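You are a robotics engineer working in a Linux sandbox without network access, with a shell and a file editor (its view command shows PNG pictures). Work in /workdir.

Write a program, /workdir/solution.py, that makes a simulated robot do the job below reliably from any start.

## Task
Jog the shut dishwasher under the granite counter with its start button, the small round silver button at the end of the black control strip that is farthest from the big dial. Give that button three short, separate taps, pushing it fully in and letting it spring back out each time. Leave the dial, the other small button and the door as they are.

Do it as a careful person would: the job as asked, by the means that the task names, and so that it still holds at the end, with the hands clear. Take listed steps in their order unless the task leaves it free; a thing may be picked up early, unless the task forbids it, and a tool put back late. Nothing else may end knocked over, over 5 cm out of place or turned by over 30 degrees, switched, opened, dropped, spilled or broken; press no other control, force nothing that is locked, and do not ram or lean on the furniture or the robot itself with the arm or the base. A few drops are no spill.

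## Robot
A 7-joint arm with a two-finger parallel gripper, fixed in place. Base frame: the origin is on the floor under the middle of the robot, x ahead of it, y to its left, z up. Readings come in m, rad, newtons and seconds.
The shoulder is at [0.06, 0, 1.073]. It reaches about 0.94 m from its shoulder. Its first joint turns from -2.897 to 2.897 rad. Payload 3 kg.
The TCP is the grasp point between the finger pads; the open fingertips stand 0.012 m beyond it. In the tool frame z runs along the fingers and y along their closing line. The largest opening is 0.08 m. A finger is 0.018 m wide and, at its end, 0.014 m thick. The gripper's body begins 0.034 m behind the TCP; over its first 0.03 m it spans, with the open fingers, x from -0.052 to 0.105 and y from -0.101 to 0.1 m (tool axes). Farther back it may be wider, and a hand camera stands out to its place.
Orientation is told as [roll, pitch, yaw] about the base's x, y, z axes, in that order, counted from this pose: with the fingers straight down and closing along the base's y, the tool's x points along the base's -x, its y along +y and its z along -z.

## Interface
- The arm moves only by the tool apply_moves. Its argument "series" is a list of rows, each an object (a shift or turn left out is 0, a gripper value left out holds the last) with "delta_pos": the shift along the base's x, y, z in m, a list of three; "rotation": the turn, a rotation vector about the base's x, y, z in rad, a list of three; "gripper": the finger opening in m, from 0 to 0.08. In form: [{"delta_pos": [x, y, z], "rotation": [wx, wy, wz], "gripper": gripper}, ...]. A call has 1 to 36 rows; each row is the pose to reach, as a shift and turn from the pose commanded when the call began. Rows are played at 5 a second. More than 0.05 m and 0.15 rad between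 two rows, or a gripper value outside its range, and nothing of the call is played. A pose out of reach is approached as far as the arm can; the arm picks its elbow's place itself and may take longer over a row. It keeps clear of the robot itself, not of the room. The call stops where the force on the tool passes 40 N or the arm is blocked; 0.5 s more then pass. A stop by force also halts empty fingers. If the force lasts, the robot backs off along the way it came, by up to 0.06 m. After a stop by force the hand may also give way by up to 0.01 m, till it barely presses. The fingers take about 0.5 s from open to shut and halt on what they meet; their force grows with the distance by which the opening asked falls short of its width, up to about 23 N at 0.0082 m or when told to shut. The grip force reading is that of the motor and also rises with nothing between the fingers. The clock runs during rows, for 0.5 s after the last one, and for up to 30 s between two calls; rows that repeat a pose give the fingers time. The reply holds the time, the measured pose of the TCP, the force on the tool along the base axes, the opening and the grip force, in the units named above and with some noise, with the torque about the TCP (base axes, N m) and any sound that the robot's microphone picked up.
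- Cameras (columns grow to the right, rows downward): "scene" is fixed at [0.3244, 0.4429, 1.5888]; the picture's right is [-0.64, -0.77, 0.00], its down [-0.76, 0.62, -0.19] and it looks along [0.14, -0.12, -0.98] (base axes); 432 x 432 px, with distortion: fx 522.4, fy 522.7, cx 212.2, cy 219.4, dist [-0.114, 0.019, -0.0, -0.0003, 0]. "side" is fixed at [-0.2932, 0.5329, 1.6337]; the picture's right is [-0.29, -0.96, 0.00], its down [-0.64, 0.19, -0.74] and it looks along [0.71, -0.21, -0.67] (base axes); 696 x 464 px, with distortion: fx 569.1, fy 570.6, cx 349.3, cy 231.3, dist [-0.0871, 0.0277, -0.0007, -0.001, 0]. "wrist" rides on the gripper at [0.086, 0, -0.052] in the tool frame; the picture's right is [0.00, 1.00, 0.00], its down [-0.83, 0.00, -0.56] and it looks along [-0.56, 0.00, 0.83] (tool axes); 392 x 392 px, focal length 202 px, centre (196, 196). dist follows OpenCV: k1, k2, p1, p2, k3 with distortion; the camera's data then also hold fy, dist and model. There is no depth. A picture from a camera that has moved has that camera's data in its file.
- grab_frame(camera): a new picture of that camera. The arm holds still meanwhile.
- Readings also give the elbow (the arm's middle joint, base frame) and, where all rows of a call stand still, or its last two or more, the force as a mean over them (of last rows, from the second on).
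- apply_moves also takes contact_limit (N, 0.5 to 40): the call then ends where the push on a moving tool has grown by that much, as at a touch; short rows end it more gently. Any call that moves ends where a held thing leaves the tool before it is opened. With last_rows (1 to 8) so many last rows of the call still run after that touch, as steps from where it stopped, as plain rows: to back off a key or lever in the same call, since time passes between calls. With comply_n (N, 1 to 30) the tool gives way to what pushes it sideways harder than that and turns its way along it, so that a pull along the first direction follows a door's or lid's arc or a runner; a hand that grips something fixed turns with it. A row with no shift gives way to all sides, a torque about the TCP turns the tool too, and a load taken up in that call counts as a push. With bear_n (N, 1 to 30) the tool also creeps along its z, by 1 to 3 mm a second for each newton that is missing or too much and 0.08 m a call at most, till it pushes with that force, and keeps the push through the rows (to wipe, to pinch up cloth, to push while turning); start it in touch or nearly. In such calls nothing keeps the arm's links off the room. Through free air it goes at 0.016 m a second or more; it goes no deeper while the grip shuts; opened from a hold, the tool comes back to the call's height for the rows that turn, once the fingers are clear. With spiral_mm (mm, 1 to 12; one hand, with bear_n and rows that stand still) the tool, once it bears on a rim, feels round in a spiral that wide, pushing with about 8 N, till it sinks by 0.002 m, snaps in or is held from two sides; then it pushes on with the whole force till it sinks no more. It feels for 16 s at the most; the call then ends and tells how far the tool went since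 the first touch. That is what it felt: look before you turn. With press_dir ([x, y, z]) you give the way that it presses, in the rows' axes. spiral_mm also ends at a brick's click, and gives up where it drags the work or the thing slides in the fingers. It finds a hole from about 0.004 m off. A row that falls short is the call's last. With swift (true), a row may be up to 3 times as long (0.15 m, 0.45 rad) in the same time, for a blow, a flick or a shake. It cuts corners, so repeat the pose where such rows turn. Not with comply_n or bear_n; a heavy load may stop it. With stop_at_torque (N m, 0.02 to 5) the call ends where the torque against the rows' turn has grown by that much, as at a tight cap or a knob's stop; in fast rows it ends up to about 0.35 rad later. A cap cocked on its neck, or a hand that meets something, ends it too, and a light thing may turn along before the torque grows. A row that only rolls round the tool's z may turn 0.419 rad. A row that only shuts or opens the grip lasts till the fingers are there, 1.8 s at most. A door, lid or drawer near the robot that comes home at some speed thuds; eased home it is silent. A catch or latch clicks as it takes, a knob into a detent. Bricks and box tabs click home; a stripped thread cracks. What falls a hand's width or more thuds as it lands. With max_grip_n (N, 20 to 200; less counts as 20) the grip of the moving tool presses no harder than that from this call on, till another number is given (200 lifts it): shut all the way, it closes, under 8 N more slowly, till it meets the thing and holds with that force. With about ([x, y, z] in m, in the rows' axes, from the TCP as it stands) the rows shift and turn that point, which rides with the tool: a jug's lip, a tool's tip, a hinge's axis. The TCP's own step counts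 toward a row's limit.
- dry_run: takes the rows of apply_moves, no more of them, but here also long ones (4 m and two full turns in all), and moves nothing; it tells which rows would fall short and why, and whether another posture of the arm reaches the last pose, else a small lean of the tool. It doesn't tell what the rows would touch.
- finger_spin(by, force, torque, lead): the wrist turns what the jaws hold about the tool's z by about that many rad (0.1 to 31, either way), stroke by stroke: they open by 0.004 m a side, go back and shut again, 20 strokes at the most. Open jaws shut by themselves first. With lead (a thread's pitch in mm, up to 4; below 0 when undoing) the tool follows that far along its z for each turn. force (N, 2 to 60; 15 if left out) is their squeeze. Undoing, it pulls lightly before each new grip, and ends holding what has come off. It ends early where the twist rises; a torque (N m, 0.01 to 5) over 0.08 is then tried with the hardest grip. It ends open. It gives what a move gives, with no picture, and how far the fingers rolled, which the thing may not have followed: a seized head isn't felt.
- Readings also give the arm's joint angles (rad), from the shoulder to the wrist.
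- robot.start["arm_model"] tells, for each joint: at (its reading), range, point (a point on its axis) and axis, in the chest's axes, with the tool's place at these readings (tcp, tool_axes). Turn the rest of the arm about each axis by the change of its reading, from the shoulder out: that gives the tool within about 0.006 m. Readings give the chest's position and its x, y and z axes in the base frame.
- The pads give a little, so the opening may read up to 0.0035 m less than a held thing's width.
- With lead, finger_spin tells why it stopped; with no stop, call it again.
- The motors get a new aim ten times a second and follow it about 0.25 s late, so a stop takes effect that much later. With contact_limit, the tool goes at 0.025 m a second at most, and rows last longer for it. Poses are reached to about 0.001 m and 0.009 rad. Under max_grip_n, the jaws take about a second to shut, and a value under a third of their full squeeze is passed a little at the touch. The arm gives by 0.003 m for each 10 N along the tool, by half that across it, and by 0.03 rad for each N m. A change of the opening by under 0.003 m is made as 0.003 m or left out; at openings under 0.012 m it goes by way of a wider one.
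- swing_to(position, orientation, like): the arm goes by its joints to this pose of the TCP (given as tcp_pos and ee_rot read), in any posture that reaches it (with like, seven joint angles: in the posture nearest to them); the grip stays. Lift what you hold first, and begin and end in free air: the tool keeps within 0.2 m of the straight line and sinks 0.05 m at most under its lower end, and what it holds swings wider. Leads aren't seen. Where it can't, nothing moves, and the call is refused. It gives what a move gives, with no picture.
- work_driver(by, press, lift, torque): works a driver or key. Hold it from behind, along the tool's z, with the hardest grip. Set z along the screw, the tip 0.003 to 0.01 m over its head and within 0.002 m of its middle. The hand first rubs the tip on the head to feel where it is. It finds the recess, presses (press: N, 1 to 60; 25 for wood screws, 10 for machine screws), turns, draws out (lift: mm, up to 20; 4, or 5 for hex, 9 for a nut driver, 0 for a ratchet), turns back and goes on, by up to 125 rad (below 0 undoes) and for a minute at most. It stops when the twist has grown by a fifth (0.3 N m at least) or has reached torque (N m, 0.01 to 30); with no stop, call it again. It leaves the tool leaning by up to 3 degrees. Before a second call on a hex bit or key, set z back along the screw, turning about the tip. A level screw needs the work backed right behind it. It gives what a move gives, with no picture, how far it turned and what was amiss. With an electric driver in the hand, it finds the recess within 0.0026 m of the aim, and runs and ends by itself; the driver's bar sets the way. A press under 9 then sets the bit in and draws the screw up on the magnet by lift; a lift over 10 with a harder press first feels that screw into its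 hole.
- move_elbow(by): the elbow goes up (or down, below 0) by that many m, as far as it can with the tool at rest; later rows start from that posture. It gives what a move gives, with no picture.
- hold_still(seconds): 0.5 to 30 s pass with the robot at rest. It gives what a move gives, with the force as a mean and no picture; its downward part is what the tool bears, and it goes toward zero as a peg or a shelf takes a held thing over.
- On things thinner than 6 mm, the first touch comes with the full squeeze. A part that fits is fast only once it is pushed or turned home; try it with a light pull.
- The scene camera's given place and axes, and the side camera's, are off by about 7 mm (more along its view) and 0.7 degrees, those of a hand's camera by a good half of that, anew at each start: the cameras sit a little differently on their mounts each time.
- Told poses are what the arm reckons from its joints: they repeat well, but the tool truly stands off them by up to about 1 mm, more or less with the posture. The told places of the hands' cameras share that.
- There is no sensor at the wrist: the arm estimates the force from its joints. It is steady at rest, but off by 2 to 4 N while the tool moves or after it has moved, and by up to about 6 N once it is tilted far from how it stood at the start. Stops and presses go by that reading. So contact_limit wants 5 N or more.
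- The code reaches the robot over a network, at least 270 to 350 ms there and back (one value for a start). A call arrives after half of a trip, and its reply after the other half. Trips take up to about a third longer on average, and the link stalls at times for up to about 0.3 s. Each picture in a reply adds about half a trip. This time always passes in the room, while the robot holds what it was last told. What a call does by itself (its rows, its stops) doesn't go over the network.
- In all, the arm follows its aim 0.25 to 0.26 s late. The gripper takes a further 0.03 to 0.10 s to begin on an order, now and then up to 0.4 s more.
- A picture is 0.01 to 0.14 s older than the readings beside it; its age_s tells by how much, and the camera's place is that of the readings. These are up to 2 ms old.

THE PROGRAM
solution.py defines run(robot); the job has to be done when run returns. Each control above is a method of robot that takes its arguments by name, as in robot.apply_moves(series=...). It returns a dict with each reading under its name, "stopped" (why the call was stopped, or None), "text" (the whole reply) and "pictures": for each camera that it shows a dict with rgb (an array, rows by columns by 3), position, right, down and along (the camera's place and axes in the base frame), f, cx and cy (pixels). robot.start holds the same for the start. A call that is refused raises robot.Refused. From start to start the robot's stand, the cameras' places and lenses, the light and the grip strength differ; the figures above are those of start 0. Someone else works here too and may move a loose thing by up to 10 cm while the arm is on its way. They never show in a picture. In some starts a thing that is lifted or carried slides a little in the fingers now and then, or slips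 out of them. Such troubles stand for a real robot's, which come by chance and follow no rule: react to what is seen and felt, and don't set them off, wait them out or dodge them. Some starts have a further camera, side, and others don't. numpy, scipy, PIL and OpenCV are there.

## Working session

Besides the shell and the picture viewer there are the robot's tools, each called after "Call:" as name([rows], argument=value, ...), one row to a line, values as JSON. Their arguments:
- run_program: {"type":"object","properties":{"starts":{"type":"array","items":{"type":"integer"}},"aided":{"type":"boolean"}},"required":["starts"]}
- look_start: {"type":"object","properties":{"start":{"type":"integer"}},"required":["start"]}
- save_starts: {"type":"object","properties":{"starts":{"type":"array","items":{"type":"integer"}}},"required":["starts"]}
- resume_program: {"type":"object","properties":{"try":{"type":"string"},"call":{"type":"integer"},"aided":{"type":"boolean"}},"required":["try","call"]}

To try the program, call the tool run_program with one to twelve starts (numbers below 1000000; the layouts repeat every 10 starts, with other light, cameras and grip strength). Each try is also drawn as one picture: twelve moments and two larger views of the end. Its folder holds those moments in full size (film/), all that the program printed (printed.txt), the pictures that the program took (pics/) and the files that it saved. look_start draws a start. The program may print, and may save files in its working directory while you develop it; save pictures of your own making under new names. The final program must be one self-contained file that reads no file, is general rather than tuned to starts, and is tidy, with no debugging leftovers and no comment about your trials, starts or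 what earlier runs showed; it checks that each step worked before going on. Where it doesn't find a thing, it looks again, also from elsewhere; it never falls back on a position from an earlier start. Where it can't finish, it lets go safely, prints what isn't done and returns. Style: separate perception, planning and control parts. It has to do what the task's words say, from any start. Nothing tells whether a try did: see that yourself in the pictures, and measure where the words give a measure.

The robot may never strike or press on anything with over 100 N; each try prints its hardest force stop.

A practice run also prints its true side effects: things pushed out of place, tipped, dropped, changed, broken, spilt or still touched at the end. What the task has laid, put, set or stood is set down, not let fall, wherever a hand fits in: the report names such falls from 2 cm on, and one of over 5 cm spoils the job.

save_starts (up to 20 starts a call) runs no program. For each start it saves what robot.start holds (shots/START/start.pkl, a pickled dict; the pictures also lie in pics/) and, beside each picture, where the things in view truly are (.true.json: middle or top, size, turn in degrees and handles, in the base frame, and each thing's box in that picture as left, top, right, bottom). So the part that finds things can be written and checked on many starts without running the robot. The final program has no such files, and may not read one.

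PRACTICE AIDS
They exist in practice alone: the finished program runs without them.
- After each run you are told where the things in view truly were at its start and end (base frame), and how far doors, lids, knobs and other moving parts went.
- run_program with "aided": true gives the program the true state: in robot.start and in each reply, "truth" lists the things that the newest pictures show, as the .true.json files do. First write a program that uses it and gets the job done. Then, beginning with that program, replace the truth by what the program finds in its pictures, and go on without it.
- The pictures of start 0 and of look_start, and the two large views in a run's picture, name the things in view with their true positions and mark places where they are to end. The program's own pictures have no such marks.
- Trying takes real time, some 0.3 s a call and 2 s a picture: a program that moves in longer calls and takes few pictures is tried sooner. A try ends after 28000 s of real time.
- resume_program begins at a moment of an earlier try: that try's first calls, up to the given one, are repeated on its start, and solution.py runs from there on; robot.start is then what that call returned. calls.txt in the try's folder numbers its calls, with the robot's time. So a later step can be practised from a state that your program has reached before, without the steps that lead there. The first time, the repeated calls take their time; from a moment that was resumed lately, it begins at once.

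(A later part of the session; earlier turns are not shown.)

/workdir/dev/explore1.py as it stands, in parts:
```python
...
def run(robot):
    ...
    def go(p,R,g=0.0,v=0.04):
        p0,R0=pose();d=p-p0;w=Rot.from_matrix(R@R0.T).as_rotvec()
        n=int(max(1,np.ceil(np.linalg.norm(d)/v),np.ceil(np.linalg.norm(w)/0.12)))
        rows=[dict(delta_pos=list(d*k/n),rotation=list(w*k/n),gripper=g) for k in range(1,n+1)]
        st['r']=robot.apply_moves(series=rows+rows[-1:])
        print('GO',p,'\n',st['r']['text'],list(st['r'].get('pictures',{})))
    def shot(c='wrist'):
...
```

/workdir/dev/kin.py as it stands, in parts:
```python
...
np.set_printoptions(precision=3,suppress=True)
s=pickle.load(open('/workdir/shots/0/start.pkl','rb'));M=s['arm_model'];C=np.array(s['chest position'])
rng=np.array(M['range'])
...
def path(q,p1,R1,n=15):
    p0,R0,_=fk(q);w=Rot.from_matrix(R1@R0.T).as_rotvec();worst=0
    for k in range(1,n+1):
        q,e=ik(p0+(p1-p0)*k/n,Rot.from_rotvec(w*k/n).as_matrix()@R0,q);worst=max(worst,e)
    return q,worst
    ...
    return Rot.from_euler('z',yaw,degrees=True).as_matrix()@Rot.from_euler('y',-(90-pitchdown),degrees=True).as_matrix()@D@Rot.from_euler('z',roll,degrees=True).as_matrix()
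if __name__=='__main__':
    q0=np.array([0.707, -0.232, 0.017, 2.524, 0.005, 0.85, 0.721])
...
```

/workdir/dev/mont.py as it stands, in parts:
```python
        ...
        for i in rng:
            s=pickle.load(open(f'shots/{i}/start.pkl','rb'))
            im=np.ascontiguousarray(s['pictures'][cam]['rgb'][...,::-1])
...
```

```bash
cd /workdir; head -40 runs/008_start14/printed.txt
```

```text
go 1.4 [0.6627, 0.3812, 0.7913] -1.2 [-0.0] []
probe 2.6 [0.6771, 0.3811, 0.7911] -3.1 [-0.0] ['stopped in row 9: the force on']
back 1.2 [0.6631, 0.3809, 0.791] -2.2 [-0.0] []
side 1.1 [0.6627, 0.353, 0.791] -2.3 [-0.0] []
side 1.2 [0.6631, 0.3252, 0.7913] -2.9 [-0.0] []
probe 2.6 [0.677, 0.3253, 0.7909] -4.9 [-0.0] ['stopped in row 9: the force on']
back 1.2 [0.6674, 0.3245, 0.7915] -2.6 [-0.0] []
side 1.2 [0.6666, 0.3532, 0.7911] -2.2 [-0.0] []
tap2 0.5 1.3 [0.6667, 0.3528, 0.7905] -1.1 [-0.0] []
tap2 0.5 1.4 [0.6667, 0.3527, 0.7909] -1.5 [-0.0] []
tap2 1 1.4 [0.6672, 0.353, 0.7911] -2.7 [-0.0] ['heard: click']
tap2 1 1.4 [0.6664, 0.3526, 0.7908] -1.6 [-0.0] ['heard: click']
tap2 1.5 1.3 [0.6668, 0.353, 0.7906] -1.6 [-0.0] []
tap2 1.5 1.4 [0.6674, 0.3528, 0.7912] -0.1 [-0.0] ['heard: click']
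tap2 2 1.4 [0.6676, 0.3528, 0.791] -1.1 [-0.0] ['heard: click']
tap2 2 1.4 [0.667, 0.3526, 0.791] -1.3 [-0.0] ['heard: click']
tap2 2.5 1.3 [0.6671, 0.3525, 0.7909] -1.3 [-0.0] ['heard: click']
tap2 2.5 1.4 [0.6672, 0.353, 0.7913] -0.4 [-0.0] []
tap2 3 1.4 [0.667, 0.3525, 0.7904] -0.6 [-0.0] []
tap2 3 1.4 [0.6671, 0.3523, 0.7905] -1.3 [-0.0] ['heard: click']
tap2 3.5 1.3 [0.6674, 0.3531, 0.7913] -1.7 [-0.0] []
tap2 3.5 1.4 [0.667, 0.3526, 0.7904] -1.7 [-0.0] []
tap1 1 1.2 [0.6671, 0.3531, 0.7905] -2.1 [-0.0] []
tap1 1 1.2 [0.6675, 0.3527, 0.7909] -1.0 [-0.0] []
tap1 1.5 1.1 [0.6669, 0.3528, 0.7909] -1.5 [-0.0] []
tap1 1.5 1.2 [0.6668, 0.3529, 0.7913] -1.4 [-0.0] []
tap1 2 1.2 [0.6671, 0.3523, 0.7908] -1.4 [-0.0] []
tap1 2 1.2 [0.667, 0.3524, 0.7912] -0.6 [-0.0] []
tap1 2.5 1.2 [0.6668, 0.3525, 0.7909] -1.4 [-0.0] ['heard: click']
tap1 2.5 1.1 [0.6671, 0.3526, 0.7907] -1.7 [-0.0] []
tap1 3 1.2 [0.6672, 0.3526, 0.7908] -1.6 [-0.0] ['heard: click']
tap1 3 1.2 [0.6676, 0.3525, 0.7915] -1.2 [-0.0] []
tap1 3.5 1.2 [0.6674, 0.3528, 0.7905] -1.6 [-0.0] ['heard: click']
tap1 3.5 1.1 [0.6673, 0.3526, 0.7911] -2.7 [-0.0] ['heard: click']
tap2 6 1.4 [0.6675, 0.3521, 0.7907] -1.8 [-0.0] []
tap2 6 1.4 [0.6671, 0.3523, 0.791] -2.1 [-0.0] []
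tap2 6 1.4 [0.6673, 0.3521, 0.791] -1.9 [-0.0] ['heard: click']
tap2 6 1.3 [0.6671, 0.3525, 0.7903] -1.1 [-0.0] []
tap2 6 1.2 [0.6753, 0.3527, 0.7911] -4.4 [0.0012] ['stops so far: 1, the hardest a', 'stopped in row 3: the force on']
tap2 6 1.4 [0.6748, 0.3528, 0.7912] -4.3 [0.0018] ['stops so far: 1, the hardest a']
```

```bash
cd /workdir; cat > solution.py <<'E'
import pickle, numpy as np
def run(robot):
    def mv(xs,y=0,**k):
        return robot.apply_moves(series=[dict(delta_pos=[dx/1000,y,0]) for dx in xs],**k)
    r=mv([15,30,34,34]);print(r['tcp_pos'])
    for prof in ([4,7,9,5,0],[4,7,9,9,5,0],[4,6.5,9,6,3,0],[4,8,10,5,0],[4,7,9,9,-20,0]):
        s=''
        for k in range(20):
            r=mv(prof)
            s+='C' if r.get('heard')=='click' else ('.' if not r.get('heard') else '['+str(r.get('heard'))+']')
            if r['stopped']:
                s+='!';mv([-6,-6])
        print(prof,s,r['tcp_pos'],r['time'])
    mv([-30])
E
```

```text
(no output)
```

Call:
resume_program(try="003_start14", call=18)

```text
start 14: the program ran to its end; ended at 218 s after 102 calls; force stops 0; side effects: none; picture: runs/009_start14/film.png
truly, at the start (base frame, m): dishwasher start button middle [0.687, 0.353, 0.791], slid to -0.0 (shut 0.0, open 0.002)
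truly, at the end (base frame, m): dishwasher start button middle [0.687, 0.353, 0.791], slid to -0.0 (shut 0.0, open 0.002); cereal bowl middle [0.85, 0.46, 0.954], turned 180.0 degrees; dishwasher door middle [0.725, 0.593, 0.477], turned to -0.0 degrees (shut 0.0, open 88.0)
truly, parts that move: dishwasher start button slides from 0 (shut) to 2 (open) mm: -0 at the start, -0 to -0 on the way, -0 at the end; dishwasher door turns from 0 (shut) to 88 (open) degrees: -0 at the start, -0 to -0 on the way, -0 at the end
[0.6688, 0.3526, 0.7909]
[4, 7, 9, 5, 0] CCCCCCCCCCCCCCCCCCCC [0.669, 0.3527, 0.7908] 60.4
[4, 7, 9, 9, 5, 0] CCCCCCCCCCCCCCCCCCCC [0.669, 0.3522, 0.7909] 99.9
[4, 6.5, 9, 6, 3, 0] CCCCCCCCCCCCCCCCCCCC [0.6685, 0.3525, 0.7909] 139.5
[4, 8, 10, 5, 0] CCCCCCCCCCCCCCCCCCCC [0.6689, 0.3528, 0.7912] 175.0
[4, 7, 9, 9, -20, 0] CCCCCCCCCCCCCCCCCCCC [0.6685, 0.3531, 0.791] 216.9
```

```bash
cd /workdir; cat > solution.py <<'E'
"""Give the dishwasher's start button three short taps.

The fixed cameras find the granite worktop. The wrist camera finds the dial and the two small
buttons under it and measures the start button from near by. The shut fingertips feel for the
bare strip beside that button, which tells how deep a stroke must go, and then tap it.
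"""
from dataclasses import dataclass
from itertools import combinations, permutations

import cv2
import numpy as np
from scipy.spatial.transform import Rotation

UP = np.array([0.0, 0.0, 1.0])

# The robot.
SHOULDER = np.array([0.06, 0.0, 0.0])       # on the floor under the first joint
FINGERS_DOWN = np.diag([-1.0, 1.0, -1.0])   # tool axes at zero roll, pitch and yaw
TIP_LENGTH = 0.012                          # from the TCP to the fingertips
TIP_HALF_WIDTH = 0.014                      # of the shut fingertips, along their closing line

# What is taken for granted about such a kitchen, in m.
WORKTOP_HEIGHT = 0.9
BUTTON_SIZES = (0.009, 0.024)
DIAL_SIZES = (0.028, 0.065)

TAPS = 3


class Unfinished(Exception):
    """A step did not work, so the job cannot go on."""


def unit(vector):
    return vector / np.linalg.norm(vector, axis=-1, keepdims=True)


def level(angle):
    """The horizontal direction at this angle from the base's x."""
    return np.array([np.cos(angle), np.sin(angle), 0.0])


def bearing(vector):
    return np.arctan2(vector[1], vector[0])


def turn(axis, angle):
    return Rotation.from_rotvec(axis * angle).as_matrix()


# ---------------------------------------------------------------------------------- perception

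@dataclass
class Disc:
    """A light round spot on a dark ground, as one picture shows it."""
    origin: np.ndarray
    ray: np.ndarray
    spread: float       # its diameter over its distance


@dataclass
class Control:
    """A round thing placed in the room."""
    centre: np.ndarray
    size: float


def pixel_rays(picture, pixels):
    """Unit rays, in the base frame, through pixels given as (column, row)."""
    lens = np.array([[picture["f"], 0.0, picture["cx"]],
                     [0.0, picture.get("fy", picture["f"]), picture["cy"]],
                     [0.0, 0.0, 1.0]])
    distortion = np.asarray(picture.get("dist", np.zeros(5)), float)
    pixels = np.asarray(pixels, float).reshape(-1, 1, 2) + 0.5
    x, y = cv2.undistortPoints(pixels, lens, distortion).reshape(-1, 2).T
    return unit(np.outer(x, picture["right"]) + np.outer(y, picture["down"]) + picture["along"])


def brightness(picture):
    return np.asarray(picture["rgb"], np.float32).mean(axis=2)


def find_granite(picture):
    """Points of the largest densely speckled area, taken to lie at worktop height."""
    shade = np.log(cv2.GaussianBlur(brightness(picture), (0, 0), 0.8) + 30.0)
    speckled = np.sqrt(np.abs(cv2.cornerMinEigenVal(shade, 5))) > 0.03
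    dense = (cv2.blur(speckled.astype(np.float32), (15, 15)) > 0.7).astype(np.uint8)
    dense = cv2.morphologyEx(dense, cv2.MORPH_OPEN,
                             cv2.getStructuringElement(cv2.MORPH_ELLIPSE, (21, 21)))
    count, labels, stats, _ = cv2.connectedComponentsWithStats(dense)
    areas = stats[1:, cv2.CC_STAT_AREA]
    if count < 2 or areas.max() < 0.01 * dense.size:
        return np.empty((0, 3))
    rays = pixel_rays(picture, np.argwhere(labels == 1 + areas.argmax())[::7, ::-1])
    rays = rays[rays[:, 2] < -0.1]
    return picture["position"] + rays * (WORKTOP_HEIGHT - picture["position"][2]) / rays[:, 2:]


def round_spots(shade, threshold):
    """Yields (misfit, centre, half axes) of the elliptical spots lighter than the threshold.

    The misfit is least where the threshold lies halfway between the spot and its ground.
    """
    _, labels, stats, _ = cv2.connectedComponentsWithStats((shade > threshold).astype(np.uint8))
    for label, (left, top, width, height, area) in enumerate(stats):
        margin = 5 + max(width, height) // 5
        if (label == 0 or not 30 <= area <= 20000 or area < 0.55 * width * height
                or min(left, top) < margin or left + width + margin > shade.shape[1]
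                or top + height + margin > shade.shape[0]):
            continue
        window = np.s_[top - margin:top + height + margin, left - margin:left + width + margin]
        inside = labels[window] == label
        pixels = np.argwhere(inside)[:, ::-1]
        variances, axes = np.linalg.eigh(np.cov(pixels.T))
        radii = 2.0 * np.sqrt(np.abs(variances))
        if radii[0] < 0.45 * radii[1] or area < 0.95 * np.pi * radii.prod():
            continue
        away = cv2.distanceTransform((~inside).astype(np.uint8), cv2.DIST_L2, 3)
        ring = shade[window][(away > 3) & (away <= margin)]
        light, ground = np.median(shade[window][inside]), np.median(ring)
        if light - ground < 15 or np.percentile(ring, 80) > 0.65 * light:
            continue
        yield (abs((threshold - ground) / (light - ground) - 0.5),
               pixels.mean(axis=0) + (left - margin, top - margin), (axes * radii).T)


def find_discs(picture):
    """Every light round spot on a dark ground in the picture."""
    shade = cv2.resize(brightness(picture), None, fx=2, fy=2, interpolation=cv2.INTER_CUBIC)
    shade = cv2.GaussianBlur(shade, (0, 0), 1.0)
    spots = [spot for threshold in np.geomspace(20, 220, 28)
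             for spot in round_spots(shade, threshold)]
    centres, discs = [], []
    for misfit, centre, half_axes in sorted(spots, key=lambda spot: spot[0]):
        radius = np.linalg.norm(half_axes[1])
        if misfit > 0.3 or any(np.linalg.norm(centre - other) < radius for other in centres):
            continue
        centres.append(centre)
        rays = pixel_rays(picture, (np.vstack([centre, centre + half_axes]) - 0.5) / 2)
        spread = 2.0 * np.linalg.norm(rays[1:] - rays[0], ord=2)
        discs.append(Disc(np.asarray(picture["position"], float), rays[0], spread))
    return discs


def miss(disc, point):
    """The angle by which the disc's ray passes the point."""
    return np.linalg.norm(unit(point - disc.origin) - disc.ray)


def across(disc):
    """The projection onto the plane square to the disc's ray."""
    return np.eye(3) - np.outer(disc.ray, disc.ray)


def pair_up(first, second):
    """The controls whose discs in two pictures agree in place and size."""
    controls = []
    for a in first:
        for b in second:
            if np.linalg.norm(a.ray - b.ray) < 0.08:
                continue
            centre = np.linalg.solve(across(a) + across(b),
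                                     across(a) @ a.origin + across(b) @ b.origin)
            sizes = [disc.spread * np.linalg.norm(centre - disc.origin) for disc in (a, b)]
            if max(miss(a, centre), miss(b, centre)) < 0.008 and max(sizes) < 1.4 * min(sizes):
                controls.append(Control(centre, np.mean(sizes)))
    return controls
E
cat > dev/t1.py <<'E'
import sys,pickle,os,json,time;sys.path.insert(0,'/workdir')
from solution import *
np.set_printoptions(precision=4,suppress=True)
def proj(p,X):
    d=X-p['position'];z=d@p['along'];return np.array([p['cx']+p['f']*(d@p['right'])/z-.5,p['cy']+p['f']*(d@p['down'])/z-.5]).T
if __name__=='__main__':
    sh=[s['pictures']['wrist'] for s in pickle.load(open('runs/003_start14/shots.pkl','rb')) if 'wrist' in s['pictures']]
    D=[];ims=[]
    for p in sh:
        t=time.time();d=find_discs(p);D.append(d);print(len(d),time.time()-t)
        im=np.ascontiguousarray(p['rgb'][...,::-1])
        for k in d: cv2.circle(im,tuple(np.round(proj(p,k.origin+k.ray)).astype(int)),int(k.spread*101)+4,(0,255,0),1)
        ims.append(im)
    for i,j in ((0,1),(1,2),(3,4),(3,6)):
        print(i,j);[print('  ',c.centre,round(c.size,4)) for c in pair_up(D[i],D[j])]
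    ims.append(ims[0]*0);cv2.imwrite('dev/a.png',np.vstack([np.hstack(ims[k:k+4]) for k in (0,4)]))
    ims=[]
    for i in sorted(map(int,os.listdir('shots'))):
        s=pickle.load(open(f'shots/{i}/start.pkl','rb'))
        b=np.array(json.load(open(f'shots/{i}/pics/000_scene.true.json'))['things'][0]['centre'])
        im=np.zeros((200,200,3),np.uint8)
        for c,ch in (('scene',1),('side',2),('wrist',0)):
            P=find_granite(s['pictures'][c])
            q=np.clip(np.round(np.c_[160-P[:,0]*100,150-P[:,1]*100]).astype(int),0,199);im[q[:,0],q[:,1],ch]=255
        cv2.circle(im,(150,160),3,(255,255,255));cv2.circle(im,(int(150-b[1]*100),int(160-b[0]*100)),2,(255,0,255),-1);cv2.putText(im,str(i),(2,195),0,.5,(255,255,255));im[0]=80;im[:,0]=80
        ims.append(im)
    cv2.imwrite('dev/b.png',np.vstack([np.hstack(ims[k:k+10]) for k in range(0,len(ims),10)]))
E
python3 dev/t1.py
```

```text
9 0.07947659492492676
19 0.0731954574584961
11 0.07242274284362793
2 0.05205368995666504
1 0.04853653907775879
3 0.04987382888793945
2 0.04934430122375488
0 1
   [0.6845 0.6943 0.7754] 0.0134
   [0.669  0.6334 0.8045] 0.046
   [0.6813 0.694  0.7969] 0.0182
   [0.5253 0.5528 0.8784] 0.0112
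   [0.6845 0.3535 0.7924] 0.0188
   [0.7671 0.4644 0.7852] 0.0133
   [0.6845 0.6331 0.8308] 0.0129
   [0.7957 0.4058 0.8642] 0.0127
1 2
   [0.6573 0.3897 0.9015] 0.0205
   [0.6826 0.6945 0.7965] 0.0172
   [0.6796 0.3547 0.7948] 0.0182
   [0.6652 0.6316 0.8063] 0.0445
   [0.6821 0.632  0.8317] 0.0124
3 4
   [0.6822 0.3537 0.7949] 0.017
3 6
   [0.6837 0.3533 0.7939] 0.0172
```

View /workdir/dev/a.png

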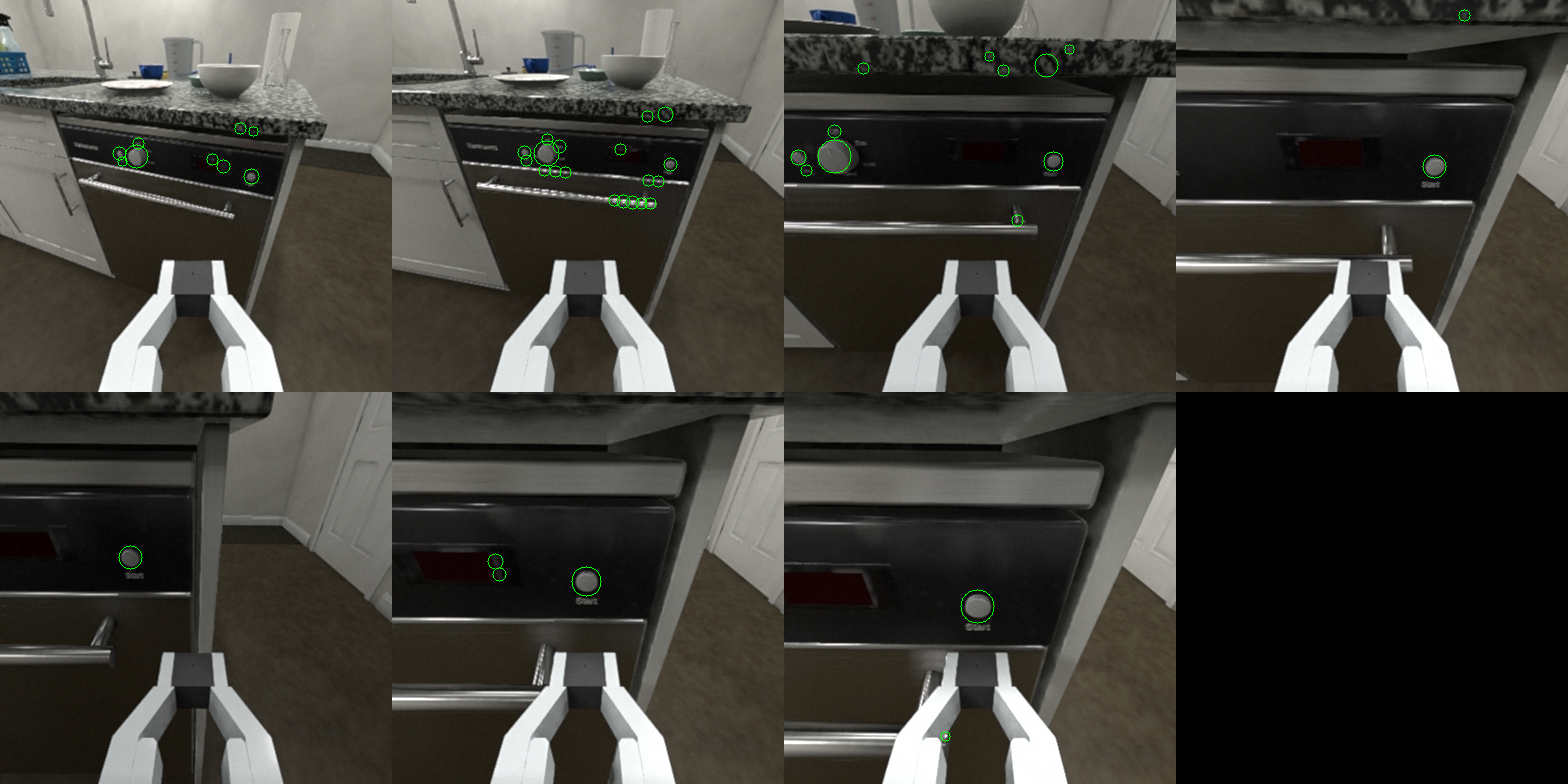

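View /workdir/dev/b.png

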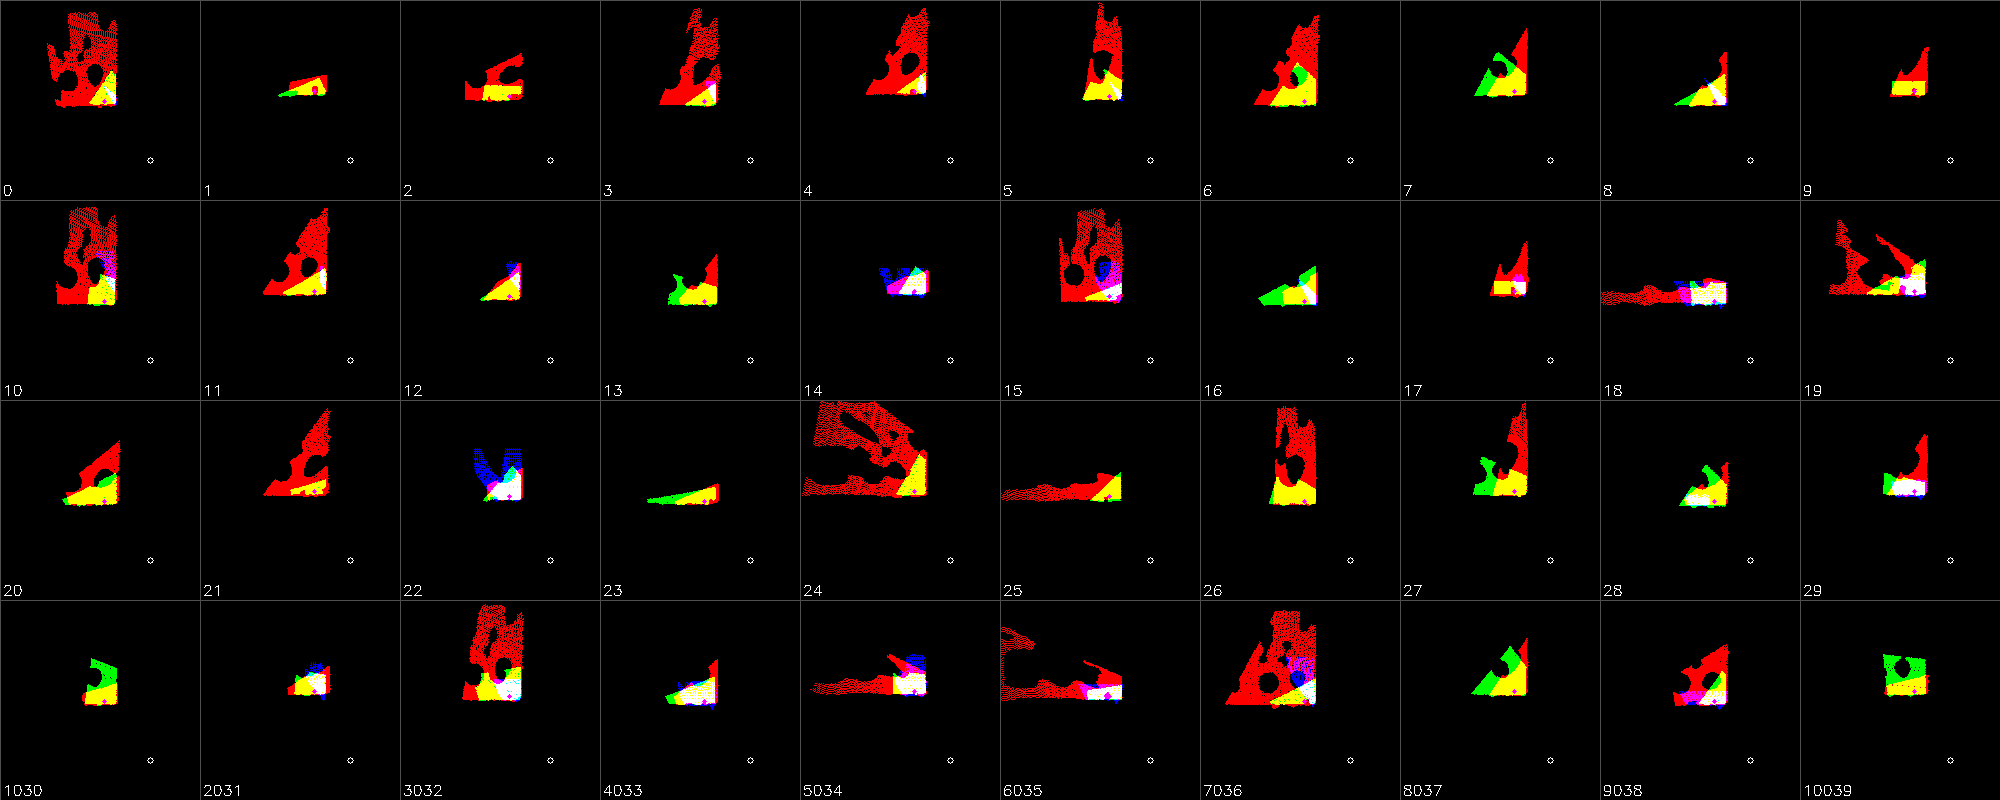

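```bash
cd /workdir; cat > solution.py <<'E'
"""Give the dishwasher's start button three short taps.

The fixed cameras find the granite worktop. The wrist camera finds the dial and the two small
buttons under it and measures the start button from near by. The shut fingertips feel for the
bare strip beside that button, which tells how deep a stroke must go, and then tap it.

Lengths are in m, angles in rad, forces in N; places and directions are in the base frame.
"""
from dataclasses import dataclass, replace
from itertools import combinations, permutations

import cv2
import numpy as np
from scipy.spatial.transform import Rotation

UP = np.array([0.0, 0.0, 1.0])

# The robot.
SHOULDER = np.array([0.06, 0.0, 0.0])       # on the floor under the first joint
FINGERS_DOWN = np.diag([-1.0, 1.0, -1.0])   # tool axes at zero roll, pitch and yaw
TIP_LENGTH = 0.012                          # from the TCP to the fingertips
TIP_HALF_WIDTH = 0.014                      # of the shut fingertips, along their closing line
ROW_SHIFT, ROW_TURN, MOST_ROWS = 0.03, 0.12, 36

# What is taken for granted about such a kitchen.
WORKTOP_HEIGHT = 0.9
APPLIANCE_WIDTH = 0.6
BUTTON_SIZES = (0.010, 0.025)
DIAL_SIZES = (0.030, 0.065)

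# The taps. A stroke lists the fingertips' aims, one a row, as gaps to the strip. Aiming just
# past the strip makes the springy arm bottom the button with a few newtons to spare.
TAPS = 3
REST_GAP = 0.010
STROKE = (0.0045, 0.0016, -0.0013, -0.0013, REST_GAP)
TOUCH_FORCE = 6.0
CLEAR_GAP = 0.15


class Unfinished(Exception):
    """The job cannot go on."""


class NotConfirmed(Exception):
    """A closer look or a touch did not bear out what was seen before."""


def unit(vector):
    return vector / np.linalg.norm(vector, axis=-1, keepdims=True)


def level(angle):
    """The horizontal direction at this angle from the base's x."""
    return np.array([np.cos(angle), np.sin(angle), 0.0])


def bearing(vector):
    return np.arctan2(vector[1], vector[0])


def turn(axis, angle):
    return Rotation.from_rotvec(axis * angle).as_matrix()


def turn_between(start, end):
    return Rotation.from_matrix(end @ start.T).as_rotvec()


# ---------------------------------------------------------------------------------- perception

@dataclass
class Edge:
    """The worktop's front edge."""
    near: np.ndarray        # its point nearest to the robot
    along: np.ndarray       # the way it runs on from there
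    inward: np.ndarray


@dataclass
class Disc:
    """A light round spot on a dark ground, as one picture shows it."""
    picture: dict
    ray: np.ndarray
    spread: float           # its diameter over its distance
    light: float

    @property
    def origin(self):
        return np.asarray(self.picture["position"], float)

    @property
    def across(self):
        """The projection onto the plane square to the ray."""
        return np.eye(3) - np.outer(self.ray, self.ray)

    def miss(self, point):
        """The angle by which the ray passes the point."""
        return np.linalg.norm(unit(point - self.origin) - self.ray)

    def size_at(self, point):
        return self.spread * np.linalg.norm(point - self.origin)


@dataclass
class Control:
    """A disc that two pictures place in the room."""
    centre: np.ndarray
    size: float
    disc: Disc


@dataclass
class Button:
    """The start button."""
    centre: np.ndarray
    size: float
    inward: np.ndarray      # the way it is pushed
    along: np.ndarray       # along the strip, toward the dial


def brightness(picture):
    return np.asarray(picture["rgb"], np.float32).mean(axis=2)


def camera_axes(picture):
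    return np.column_stack([picture["right"], picture["down"], picture["along"]])


def pixel_rays(picture, pixels):
    """Unit rays through pixels given as (column, row)."""
    lens = np.array([[picture["f"], 0.0, picture["cx"]],
                     [0.0, picture.get("fy", picture["f"]), picture["cy"]],
                     [0.0, 0.0, 1.0]])
    distortion = np.asarray(picture.get("dist", np.zeros(5)), float)
    pixels = np.asarray(pixels, float).reshape(-1, 1, 2) + 0.5
    flat = cv2.undistortPoints(pixels, lens, distortion).reshape(-1, 2)
    return unit(np.column_stack([flat, np.ones(len(flat))]) @ camera_axes(picture).T)


def brightness_at(picture, points):
    """What a picture without distortion shows at these points."""
    local = (points - picture["position"]) @ camera_axes(picture)
    pixels = picture["f"] * local[:, :2] / local[:, 2:] + (picture["cx"], picture["cy"])
    shade = brightness(picture)
    columns, rows = np.clip(pixels.astype(int), 0, np.array(shade.shape[::-1]) - 1).T
    return shade[rows, columns]


def find_granite(picture):
    """Points of the largest densely speckled area, taken to lie at worktop height."""
    shade = np.log(cv2.GaussianBlur(brightness(picture), (0, 0), 0.8) + 30.0)
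    speckled = np.sqrt(np.abs(cv2.cornerMinEigenVal(shade, 5))) > 0.03
    dense = (cv2.blur(speckled.astype(np.float32), (15, 15)) > 0.7).astype(np.uint8)
    dense = cv2.morphologyEx(dense, cv2.MORPH_OPEN,
                             cv2.getStructuringElement(cv2.MORPH_ELLIPSE, (21, 21)))
    count, labels, stats, _ = cv2.connectedComponentsWithStats(dense)
    areas = stats[1:, cv2.CC_STAT_AREA]
    if count < 2 or areas.max() < 0.01 * dense.size:
        return np.empty((0, 3))
    rays = pixel_rays(picture, np.argwhere(labels == 1 + areas.argmax())[::7, ::-1])
    rays = rays[rays[:, 2] < -0.1]
    return picture["position"] + rays * (WORKTOP_HEIGHT - picture["position"][2]) / rays[:, 2:]


def find_front_edge(granite):
    """The straight edge of the granite that faces the robot most squarely, or None."""
    if len(granite) < 100:
        return None
    best, best_score = None, 0.0
    for angle in np.radians(np.arange(-180, 180)):
        inward, along = level(angle), level(angle + np.pi / 2)
        depths = (granite - SHOULDER) @ inward
        distance = np.partition(depths, 10)[10]
        low, high = np.percentile((granite[depths < distance + 0.015] - SHOULDER) @ along, (2, 98))
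        score = distance * min(high - low, 0.25)
        if distance > 0.3 and high - low > 0.15 and score > best_score:
            near = SHOULDER + distance * inward + np.clip(0.0, low, high) * along
            best = Edge(near + WORKTOP_HEIGHT * UP, along * np.copysign(1.0, low + high), inward)
            best_score = score
    return best


def round_spots(shade, threshold):
    """Yields (misfit, centre, half axes, brightness) of elliptical spots over the threshold.

    The misfit is least where the threshold lies halfway between the spot and its ground.
    """
    _, labels, stats, _ = cv2.connectedComponentsWithStats((shade > threshold).astype(np.uint8))
    for label, (left, top, width, height, area) in enumerate(stats):
        margin = 5 + max(width, height) // 5
        if (label == 0 or not 50 <= area <= 20000 or area < 0.55 * width * height
                or min(left, top) < margin or left + width + margin > shade.shape[1]
                or top + height + margin > shade.shape[0]):
            continue
        window = np.s_[top - margin:top + height + margin, left - margin:left + width + margin]
        inside = labels[window] == label
        pixels = np.argwhere(inside)[:, ::-1]
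        variances, axes = np.linalg.eigh(np.cov(pixels.T))
        radii = 2.0 * np.sqrt(np.abs(variances))
        if radii[0] < 0.45 * radii[1] or area < 0.95 * np.pi * radii.prod():
            continue
        away = cv2.distanceTransform((~inside).astype(np.uint8), cv2.DIST_L2, 3)
        ring = shade[window][(away > 3) & (away <= margin)]
        light, ground = np.median(shade[window][inside]), np.median(ring)
        if light - ground < 15 or np.percentile(ring, 70) > 0.7 * light:
            continue
        yield (abs((threshold - ground) / (light - ground) - 0.5),
               pixels.mean(axis=0) + (left - margin, top - margin), (axes * radii).T, light)


def find_discs(picture):
    """Every light round spot on a dark ground in the picture."""
    shade = cv2.resize(brightness(picture), None, fx=2, fy=2, interpolation=cv2.INTER_CUBIC)
    shade = cv2.GaussianBlur(shade, (0, 0), 1.0)
    spots = [spot for threshold in np.geomspace(20, 220, 28)
             for spot in round_spots(shade, threshold)]
    centres, discs = [], []
    for misfit, centre, half_axes, light in sorted(spots, key=lambda spot: spot[0]):
        radius = np.linalg.norm(half_axes[1])
        if misfit > 0.3 or any(np.linalg.norm(centre - other) < radius for other in centres):
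            continue
        centres.append(centre)
        rays = pixel_rays(picture, (np.vstack([centre, centre + half_axes]) - 0.5) / 2)
        discs.append(Disc(picture, rays[0], 2.0 * np.linalg.norm(rays[1:] - rays[0], 2), light))
    return discs


def pair_up(first, second):
    """The controls whose discs in two pictures agree in place and size."""
    controls = []
    for a in first:
        for b in second:
            if np.linalg.norm(a.ray - b.ray) < 0.1:
                continue
            centre = np.linalg.solve(a.across + b.across, a.across @ a.origin + b.across @ b.origin)
            sizes = a.size_at(centre), b.size_at(centre)
            if max(a.miss(centre), b.miss(centre)) < 0.008 and max(sizes) < 1.3 * min(sizes):
                controls.append(Control(centre, np.mean(sizes), b))
    return controls


def strip_misfit(dial, other, start):
    """How ill three controls fit the control strip; None where they don't fit at all.

    The strip has two like buttons at one height, one near the dial and one far from it, with
    the dial about on their line and nothing light between it and the far one.
    """
    near, far = (np.linalg.norm(button.centre - dial.centre) for button in (other, start))
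    if not (0.7 * dial.size < near < 0.5 * far and 0.15 < far < APPLIANCE_WIDTH):
        return None
    off_line = np.cross(dial.centre - start.centre, unit(other.centre - start.centre))
    between = start.centre + np.outer(np.linspace(0.1, 0.7, 60), dial.centre - start.centre)
    lightest = np.percentile(brightness_at(start.disc.picture, between), 90)
    misfits = np.abs([(other.centre[2] - start.centre[2]) / 0.014,
                      np.log(other.size / start.size) / 0.25,
                      np.log(other.disc.light / start.disc.light) / 0.7,
                      np.linalg.norm(off_line) / 0.035,
                      lightest / start.disc.light / 0.7])
    return misfits.sum() if misfits.max() < 1.0 else None


def find_start_button(views):
    """The small button farthest from the dial, from the discs of several pictures, or None."""
    fits = []
    for first, second in combinations(views, 2):
        controls = [c for c in pair_up(first, second) if c.centre[2] < WORKTOP_HEIGHT - 0.03]
        dials = [c for c in controls if DIAL_SIZES[0] < c.size < DIAL_SIZES[1]]
        buttons = [c for c in controls if BUTTON_SIZES[0] < c.size < BUTTON_SIZES[1]]
        for dial in dials:
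            for other, start in permutations(buttons, 2):
                misfit = strip_misfit(dial, other, start)
                if misfit is not None:
                    fits.append((misfit, other, start))
    if not fits:
        return None
    _, other, start = min(fits, key=lambda fit: fit[0])
    along = level(bearing(other.centre - start.centre))
    inward = np.cross(along, UP)
    return Button(start.centre, start.size, inward * np.sign(inward @ start.disc.ray), along)


def sight(picture, button):
    """The button's disc in a picture from near by, or None."""
    distance = np.linalg.norm(button.centre - picture["position"])
    discs = [disc for disc in find_discs(picture)
             if disc.miss(button.centre) * distance < button.size
             and 0.7 < disc.size_at(button.centre) / button.size < 1.25]
    return min(discs, key=lambda disc: disc.miss(button.centre), default=None)


def locate(discs):
    """Where the rays to one disc meet, and by how much the worst of them misses.

    The camera's shift on its mount is solved for as well; pictures from a rolled hand show it.
    """
    matrix = np.vstack([np.hstack([d.across, -d.across @ camera_axes(d.picture)]) for d in discs])
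    wanted = np.concatenate([d.across @ d.origin for d in discs])
    small_shift = np.hstack([np.zeros((3, 3)), 0.08 * np.eye(3)])
    solution = np.linalg.lstsq(np.vstack([matrix, small_shift]),
                               np.concatenate([wanted, np.zeros(3)]), rcond=None)[0]
    return solution[:3], np.linalg.norm((matrix @ solution - wanted).reshape(-1, 3), axis=1).max()


def seen_depth(disc, button):
    """How far behind the button's centre the disc's ray passes the button's axis."""
    axis = disc.across @ button.inward
    return axis @ (disc.origin - button.centre) / (axis @ axis)


# ------------------------------------------------------------------------------------ planning

@dataclass
class Pose:
    position: np.ndarray
    axes: np.ndarray


def level_hand(direction):
    """Tool axes with the fingers along a horizontal direction and the camera on top.

    That keeps the camera away from the door's handle and its view on the strip.
    """
    return np.column_stack([UP, np.cross(direction, UP), direction])


def straight_path(start, end):
    """Poses from start to end, one a row."""
    shift, rotation = end.position - start.position, turn_between(start.axes, end.axes)
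    rows = int(max(np.linalg.norm(shift) / ROW_SHIFT, np.linalg.norm(rotation) / ROW_TURN)) + 1
    return [Pose(start.position + part * shift, turn(rotation, part) @ start.axes)
            for part in np.arange(1, rows + 1) / rows]


def swing_route(start, azimuth, yaw):
    """Waypoints that draw the hand in and carry it round the robot above the worktop."""
    radius, height = 0.43, WORKTOP_HEIGHT + 0.1
    azimuths = np.linspace(bearing(start.position - SHOULDER), azimuth, 5)
    yaws = np.linspace(bearing(-start.axes[:, 0]), yaw, 5)
    return [Pose(SHOULDER + radius * level(a) + height * UP, turn(UP, y) @ FINGERS_DOWN)
            for a, y in zip(azimuths, yaws)]


def route_to_front(start, first_view):
    """Brings the hand before the worktop, turned so that it can tip up with the camera on top."""
    return swing_route(start, bearing(first_view.position - SHOULDER),
                       bearing(first_view.axes[:, 2]) + np.pi / 2)


def survey_poses(edge):
    """Places from which to look under the worktop's edge, in the order to be tried."""
    poses = []
    for along, back, below, aim in ((0.15, 0.25, 0.04, 0.5), (0.28, 0.25, 0.04, 0.5),
                                    (0.20, 0.20, 0.09, 0.4), (0.30, 0.20, 0.09, 0.5),
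                                    (0.14, 0.25, 0.00, 0.3), (0.24, 0.28, 0.13, 0.7)):
        position = edge.near + along * edge.along - back * edge.inward - below * UP
        target = edge.near + aim * APPLIANCE_WIDTH * edge.along + 0.15 * edge.inward
        poses.append(Pose(position, level_hand(level(bearing(target - position)))))
    return poses


def facing(button, gap, aside=0.0, roll=0.0):
    """The pose with the fingertips this far before the button's centre, pointing inward."""
    return Pose(button.centre - (gap + TIP_LENGTH) * button.inward + aside * button.along,
                turn(button.inward, roll) @ level_hand(button.inward))


def gap_at(button, position):
    """How far the fingertips stand before the button's centre with the TCP here."""
    return (button.centre - position) @ button.inward - TIP_LENGTH


def measuring_poses(button):
    return [facing(button, 0.10, aside=0.05), facing(button, 0.10, aside=-0.05),
            facing(button, 0.07, roll=0.6), facing(button, 0.07, roll=-0.6)]


def checking_pose(button):
    return facing(button, 0.03)


# ------------------------------------------------------------------------------------- control

class Arm:
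    """Moves the shut hand through poses and keeps track of where it is."""

    def __init__(self, robot):
        self.robot = robot
        self.reading = robot.start
        self.pose = self.measured_pose()

    def measured_pose(self):
        return Pose(np.array(self.reading["tcp_pos"], float),
                    Rotation.from_euler("xyz", self.reading["ee_rot"]).as_matrix() @ FINGERS_DOWN)

    def play(self, poses, **options):
        """Plays the poses as the rows of one call; True if the call was not stopped."""
        series = [{"delta_pos": (pose.position - self.pose.position).tolist(),
                   "rotation": turn_between(self.pose.axes, pose.axes).tolist(),
                   "gripper": 0.0} for pose in poses]
        self.reading = self.robot.apply_moves(series=series, **options)
        self.pose = self.measured_pose()
        # Roll, pitch and yaw read coarsely for a level hand, so keep the axes that were asked.
        if np.linalg.norm(turn_between(self.pose.axes, poses[-1].axes)) < 0.04:
            self.pose.axes = poses[-1].axes
        return not self.reading["stopped"]

    def is_at(self, pose, within):
        return (np.linalg.norm(self.pose.position - pose.position) < within
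                and np.allclose(self.pose.axes, pose.axes, atol=1e-3))

    def move(self, *waypoints):
        """Goes through free air; where it can't, it backs away and gives up."""
        path = [self.pose]
        for waypoint in waypoints:
            path += straight_path(path[-1], waypoint)
        path.append(path[-1])
        for first in range(1, len(path), MOST_ROWS):
            rows = path[first:first + MOST_ROWS]
            if not self.play(rows) or not self.is_at(rows[-1], 0.005):
                reason = self.reading["stopped"] or "it fell short"
                reached = np.argmin([np.linalg.norm(p.position - self.pose.position) for p in path])
                self.play(straight_path(self.pose, path[max(reached - 2, 0)]))
                raise Unfinished(f"the arm did not get where it was sent ({reason})")

    def look(self, camera="wrist"):
        return self.robot.grab_frame(camera=camera)["pictures"][camera]


def seek_worktop(arm):
    """The worktop's front edge; swings the hand about for new pictures while it isn't seen."""
    cameras = arm.robot.start["pictures"]
    edge = find_front_edge(np.vstack([find_granite(picture) for name, picture in cameras.items()
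                                      if name != "wrist"]))
    for azimuth in (0.0, 0.7, 1.4, -0.7):
        if edge is not None:
            break
        arm.move(*swing_route(arm.pose, azimuth, azimuth))
        edge = find_front_edge(np.vstack([find_granite(arm.look(name)) for name in cameras]))
    if edge is None:
        raise Unfinished("the granite worktop was not found")
    return edge


def measure_button(arm, button):
    """The button as measured from near by, and its disc as seen from straight ahead."""
    discs = []
    for pose in measuring_poses(button):
        arm.move(pose)
        disc = sight(arm.look(), button) or sight(arm.look(), button)
        if disc is not None:
            discs.append(disc)
    if len(discs) < 3:
        raise NotConfirmed("the button was not seen from near by")
    centre, scatter = locate(discs)
    if scatter > 0.002:
        raise NotConfirmed("the views of the button disagree")
    button = replace(button, centre=centre, size=np.median([d.size_at(centre) for d in discs]))
    arm.move(checking_pose(button))
    ahead = sight(arm.look(), button) or sight(arm.look(), button)
    if ahead is None or locate(discs + [ahead])[1] > 0.003:
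        raise NotConfirmed("the button is not straight ahead of the fingertips")
    return button, ahead


def feel_strip(arm, button):
    """Touches the bare strip beside the button; returns the fingertips' gap there (below 0)."""
    aside = button.size / 2 + TIP_HALF_WIDTH + 0.007
    hover, deepest, step = 0.018, -0.018, 0.0015
    arm.move(facing(button, hover, aside))
    strip = previous = None
    for _ in range(5):
        gaps = np.arange(gap_at(button, arm.pose.position) - step, deepest, -step)
        poses = [facing(button, gap, aside) for gap in gaps]
        if not poses or arm.play(poses, contact_limit=TOUCH_FORCE):
            break
        # The force reading can stop the hand in free air; only a surface stops it twice.
        gap = gap_at(button, arm.pose.position)
        if previous is not None and abs(gap - previous) < 0.0007:
            strip = min(gap, previous)
            break
        previous = gap
    arm.move(facing(button, hover, aside))
    if strip is None or strip > 0.012:
        raise NotConfirmed("the strip was not felt where it was seen")
    return strip


def seek_button(arm, edge):
    """Looks from one place after another till the start button is found, measured and felt for.

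    Returns the button, its disc as seen from straight ahead and the gap at the strip.
    """
    poses = survey_poses(edge)
    arm.move(*route_to_front(arm.pose, poses[0]))
    views = []
    for pose in poses:
        arm.move(pose)
        views.append(find_discs(arm.look()))
        button = find_start_button(views)
        if button is None:
            continue
        try:
            button, ahead = measure_button(arm, button)
            return button, ahead, feel_strip(arm, button)
        except NotConfirmed as doubt:
            print(f"Looking again: {doubt}.")
            arm.move(facing(button, CLEAR_GAP))
            del views[:-1]
    raise Unfinished("the start button was not found")


def tap(arm, button, strip):
    """One stroke in and out in a single call; True if the button was heard to click."""
    stroke = [facing(button, strip + gap) for gap in STROKE]
    if not arm.play(stroke) or not arm.is_at(stroke[-1], 0.003):
        raise Unfinished(f"a stroke did not run its course ({arm.reading['stopped']})")
    return "click" in str(arm.reading.get("heard"))


def jog(arm, button, ahead, strip):
    """Gives the taps and checks that the button stands out again.

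    The microphone can miss a click, so a silent stroke to the felt depth is not repeated:
    that could make a fourth tap.
    """
    if arm.reading["width"] > 0.004:
        raise Unfinished("the fingers did not shut")
    arm.move(facing(button, strip + REST_GAP))
    clicks = 0
    for number in range(1, TAPS + 1):
        clicked = tap(arm, button, strip)
        clicks += clicked
        print(f"Tap {number} of {TAPS}: {'clicked' if clicked else 'no click heard'}.")
    arm.move(checking_pose(button))
    after = sight(arm.look(), button) or sight(arm.look(), button)
    if clicks == 0:
        raise Unfinished("no stroke was heard to work the button")
    if after is None or seen_depth(after, button) - seen_depth(ahead, button) > 0.0007:
        raise Unfinished("the button was not seen to stand out again")


def run(robot):
    arm = Arm(robot)
    try:
        button, ahead, strip = seek_button(arm, seek_worktop(arm))
        print(f"Start button at {button.centre.round(4).tolist()}.")
        try:
            jog(arm, button, ahead, strip)
        finally:
            arm.move(facing(button, CLEAR_GAP))
    except (Unfinished, robot.Refused) as trouble:
        print(f"Not done: the start button's three taps are not confirmed, as {trouble}.")
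    else:
        print("Done: three taps, the button is out again and the hand is clear.")
E
cat > dev/t2.py <<'E'
import sys,pickle,os,json,time;sys.path.insert(0,'/workdir');sys.path.insert(0,'/workdir/dev')
from solution import *
import kin
np.set_printoptions(precision=3,suppress=True)
for i in sorted(map(int,os.listdir('shots'))):
    s=pickle.load(open(f'shots/{i}/start.pkl','rb'))
    b=np.array(json.load(open(f'shots/{i}/pics/000_scene.true.json'))['things'][0]['centre'])
    out=[]
    for cams in (['scene'],['scene','side'],['scene','side','wrist']):
        e=find_front_edge(np.vstack([find_granite(s['pictures'][c]) for c in cams if c in s['pictures']]))
        out.append('None' if e is None else '%s %4.0f %4.0f'%((e.near-b)[:2],np.degrees(bearing(e.inward)),np.degrees(bearing(e.along))))
    print(i,' | '.join(out))
E
python3 dev/t2.py
```

```text
0 [-0.02  -0.096]    2   92 | [-0.041 -0.094]    3   93 | [-0.04  -0.107]    3   93
1 [-0.03  -0.092]    4   94 | [-0.03  -0.092]    4   94 | [-0.03  -0.092]    4   94
2 [-0.031  0.009]    4   94 | [-0.015 -0.111]    9   99 | [-0.015 -0.111]    9   99
3 [-0.032 -0.096]    3   93 | [-0.035 -0.094]    2   92 | [-0.035 -0.094]    2   92
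4 [-0.011 -0.099]    2   92 | [-0.016 -0.096]    5   95 | [-0.031 -0.1  ]    2   92
5 [-0.022 -0.103]    4   94 | [-0.027 -0.1  ]    3   93 | [-0.036 -0.118]    2   92
6 [-0.03  -0.101]    5   95 | [-0.03  -0.099]    5   95 | [-0.03  -0.099]    5   95
7 [-0.023 -0.097]    7   97 | [-0.028 -0.097]    6   96 | [-0.028 -0.097]    6   96
8 [-0.025 -0.097]    5   95 | [-0.031 -0.096]    4   94 | [-0.034 -0.11 ]    3   93
9 [-0.027 -0.09 ]    2   92 | [-0.043 -0.082]    3   93 | [-0.043 -0.082]    3   93
10 [-0.032 -0.084]    1   91 | [-0.036 -0.08 ]    0   90 | [-0.036 -0.08 ]    0   90
11 [-0.019 -0.1  ]    5   95 | [-0.021 -0.1  ]    6   96 | [-0.021 -0.1  ]    6   96
12 [-0.019 -0.086]    5   95 | [-0.028 -0.081]    3   93 | [-0.028 -0.081]    3   93
13 [-0.039 -0.097]    2   92 | [-0.039 -0.097]    2   92 | [-0.039 -0.097]    2   92
14 [-0.024 -0.095]    1   91 | [-0.021 -0.096]    2   92 | [-0.049 -0.084]    1   91
15 [-0.025 -0.058]    4   94 | [-0.055 -0.079]    0   90 | [-0.057 -0.082]    0   90
16 [-0.024 -0.1  ]    5   95 | [-0.024 -0.107]    5   95 | [-0.032 -0.113]    3   93
17 [-0.017 -0.099]    3   93 | [-0.044 -0.065]    2   92 | [-0.045 -0.094]    2   92
18 [-0.018 -0.105]    5   95 | [-0.017 -0.108]    5   95 | [-0.046 -0.085]    1   91
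19 [-0.018 -0.089]    4   94 | [-0.032 -0.103]    3   93 | [-0.052 -0.089]   -1   89
20 [-0.017 -0.107]    6   96 | [-0.016 -0.116]    7   97 | [-0.016 -0.116]    7   97
21 [-0.021 -0.067]    3   93 | [-0.033 -0.101]    4   94 | [-0.033 -0.101]    4   94
22 [-0.023 -0.1  ]    5   95 | [-0.024 -0.109]    4   94 | [-0.036 -0.098]    3   93
23 [-0.017 -0.033]    5   95 | [-0.017 -0.103]    4   94 | [-0.017 -0.103]    4   94
24 [-0.029 -0.087]    2   92 | [-0.033 -0.11 ]    8   98 | [-0.033 -0.11 ]    8   98
25 [-0.04  -0.094]    3   93 | [-0.04  -0.093]    3   93 | [-0.04  -0.093]    3   93
26 [-0.014 -0.104]    5   95 | [-0.029 -0.082]    3   93 | [-0.029 -0.082]    3   93
27 [-0.035 -0.1  ]    3   93 | [-0.038 -0.092]    3   93 | [-0.038 -0.092]    3   93
28 [-0.04  -0.104]    5   95 | [-0.04  -0.104]    5   95 | [-0.04  -0.104]    5   95
29 [-0.032 -0.091]    2   92 | [-0.035 -0.089]    2   92 | [-0.062 -0.079]    1   91
1030 [-0.028 -0.098]    1   91 | [-0.023 -0.106]    4   94 | [-0.023 -0.106]    4   94
2031 [-0.023 -0.094]    3   93 | [-0.024 -0.101]    3   93 | [-0.072 -0.092]   -6   84
3032 [-0.024 -0.096]    4   94 | [-0.032 -0.089]    3   93 | [-0.037 -0.092]    2   92
4033 [-0.011 -0.092]    5   95 | [-0.015 -0.105]    4   94 | [-0.052 -0.089]    2   92
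5034 [-0.013 -0.095]    3   93 | [-0.031 -0.096]    1   91 | [-0.045 -0.086]   -1   89
6035 [-0.024 -0.111]    3   93 | [-0.024 -0.112]    3   93 | [-0.046 -0.081]    0   90
7036 [-0.012 -0.103]    4   94 | [-0.017 -0.102]    9   99 | [-0.035 -0.094]    7   97
8037 [-0.025 -0.1  ]    6   96 | [-0.031 -0.097]    4   94 | [-0.031 -0.097]    4   94
9038 [-0.026 -0.088]    0   90 | [-0.02  -0.103]    6   96 | [-0.058 -0.068]   -1   89
10039 [-0.024 -0.098]    5   95 | [-0.021 -0.111]    6   96 | [-0.021 -0.111]    6   96
```

```bash
cd /workdir; cp solution.py dev/main.py; cat > dev/log.py <<'E'


_run = run
def run(robot):
    class P:
        start=robot.start; Refused=robot.Refused
        def grab_frame(s,**k): return robot.grab_frame(**k)
        def apply_moves(s,**k):
            r=robot.apply_moves(**k)
            extra=[l[:60] for l in r['text'].split('\n') if l.split(':')[0] not in ('time','tcp_pos','ee_rot','contact_force','ft_torque','width','grip_force','joint angles','elbow','chest position','chest axes',"joints allow a turn about the tool's z of",'mean force')]
            with open('log.txt','a') as f: print(r['time'],len(k['series']),r['tcp_pos'],r['contact_force'],np.round(r['joint angles'],2).tolist(),extra,file=f)
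            return r
    _run(P())
E
cat dev/main.py dev/log.py > solution.py
```

```text
(no output)
```

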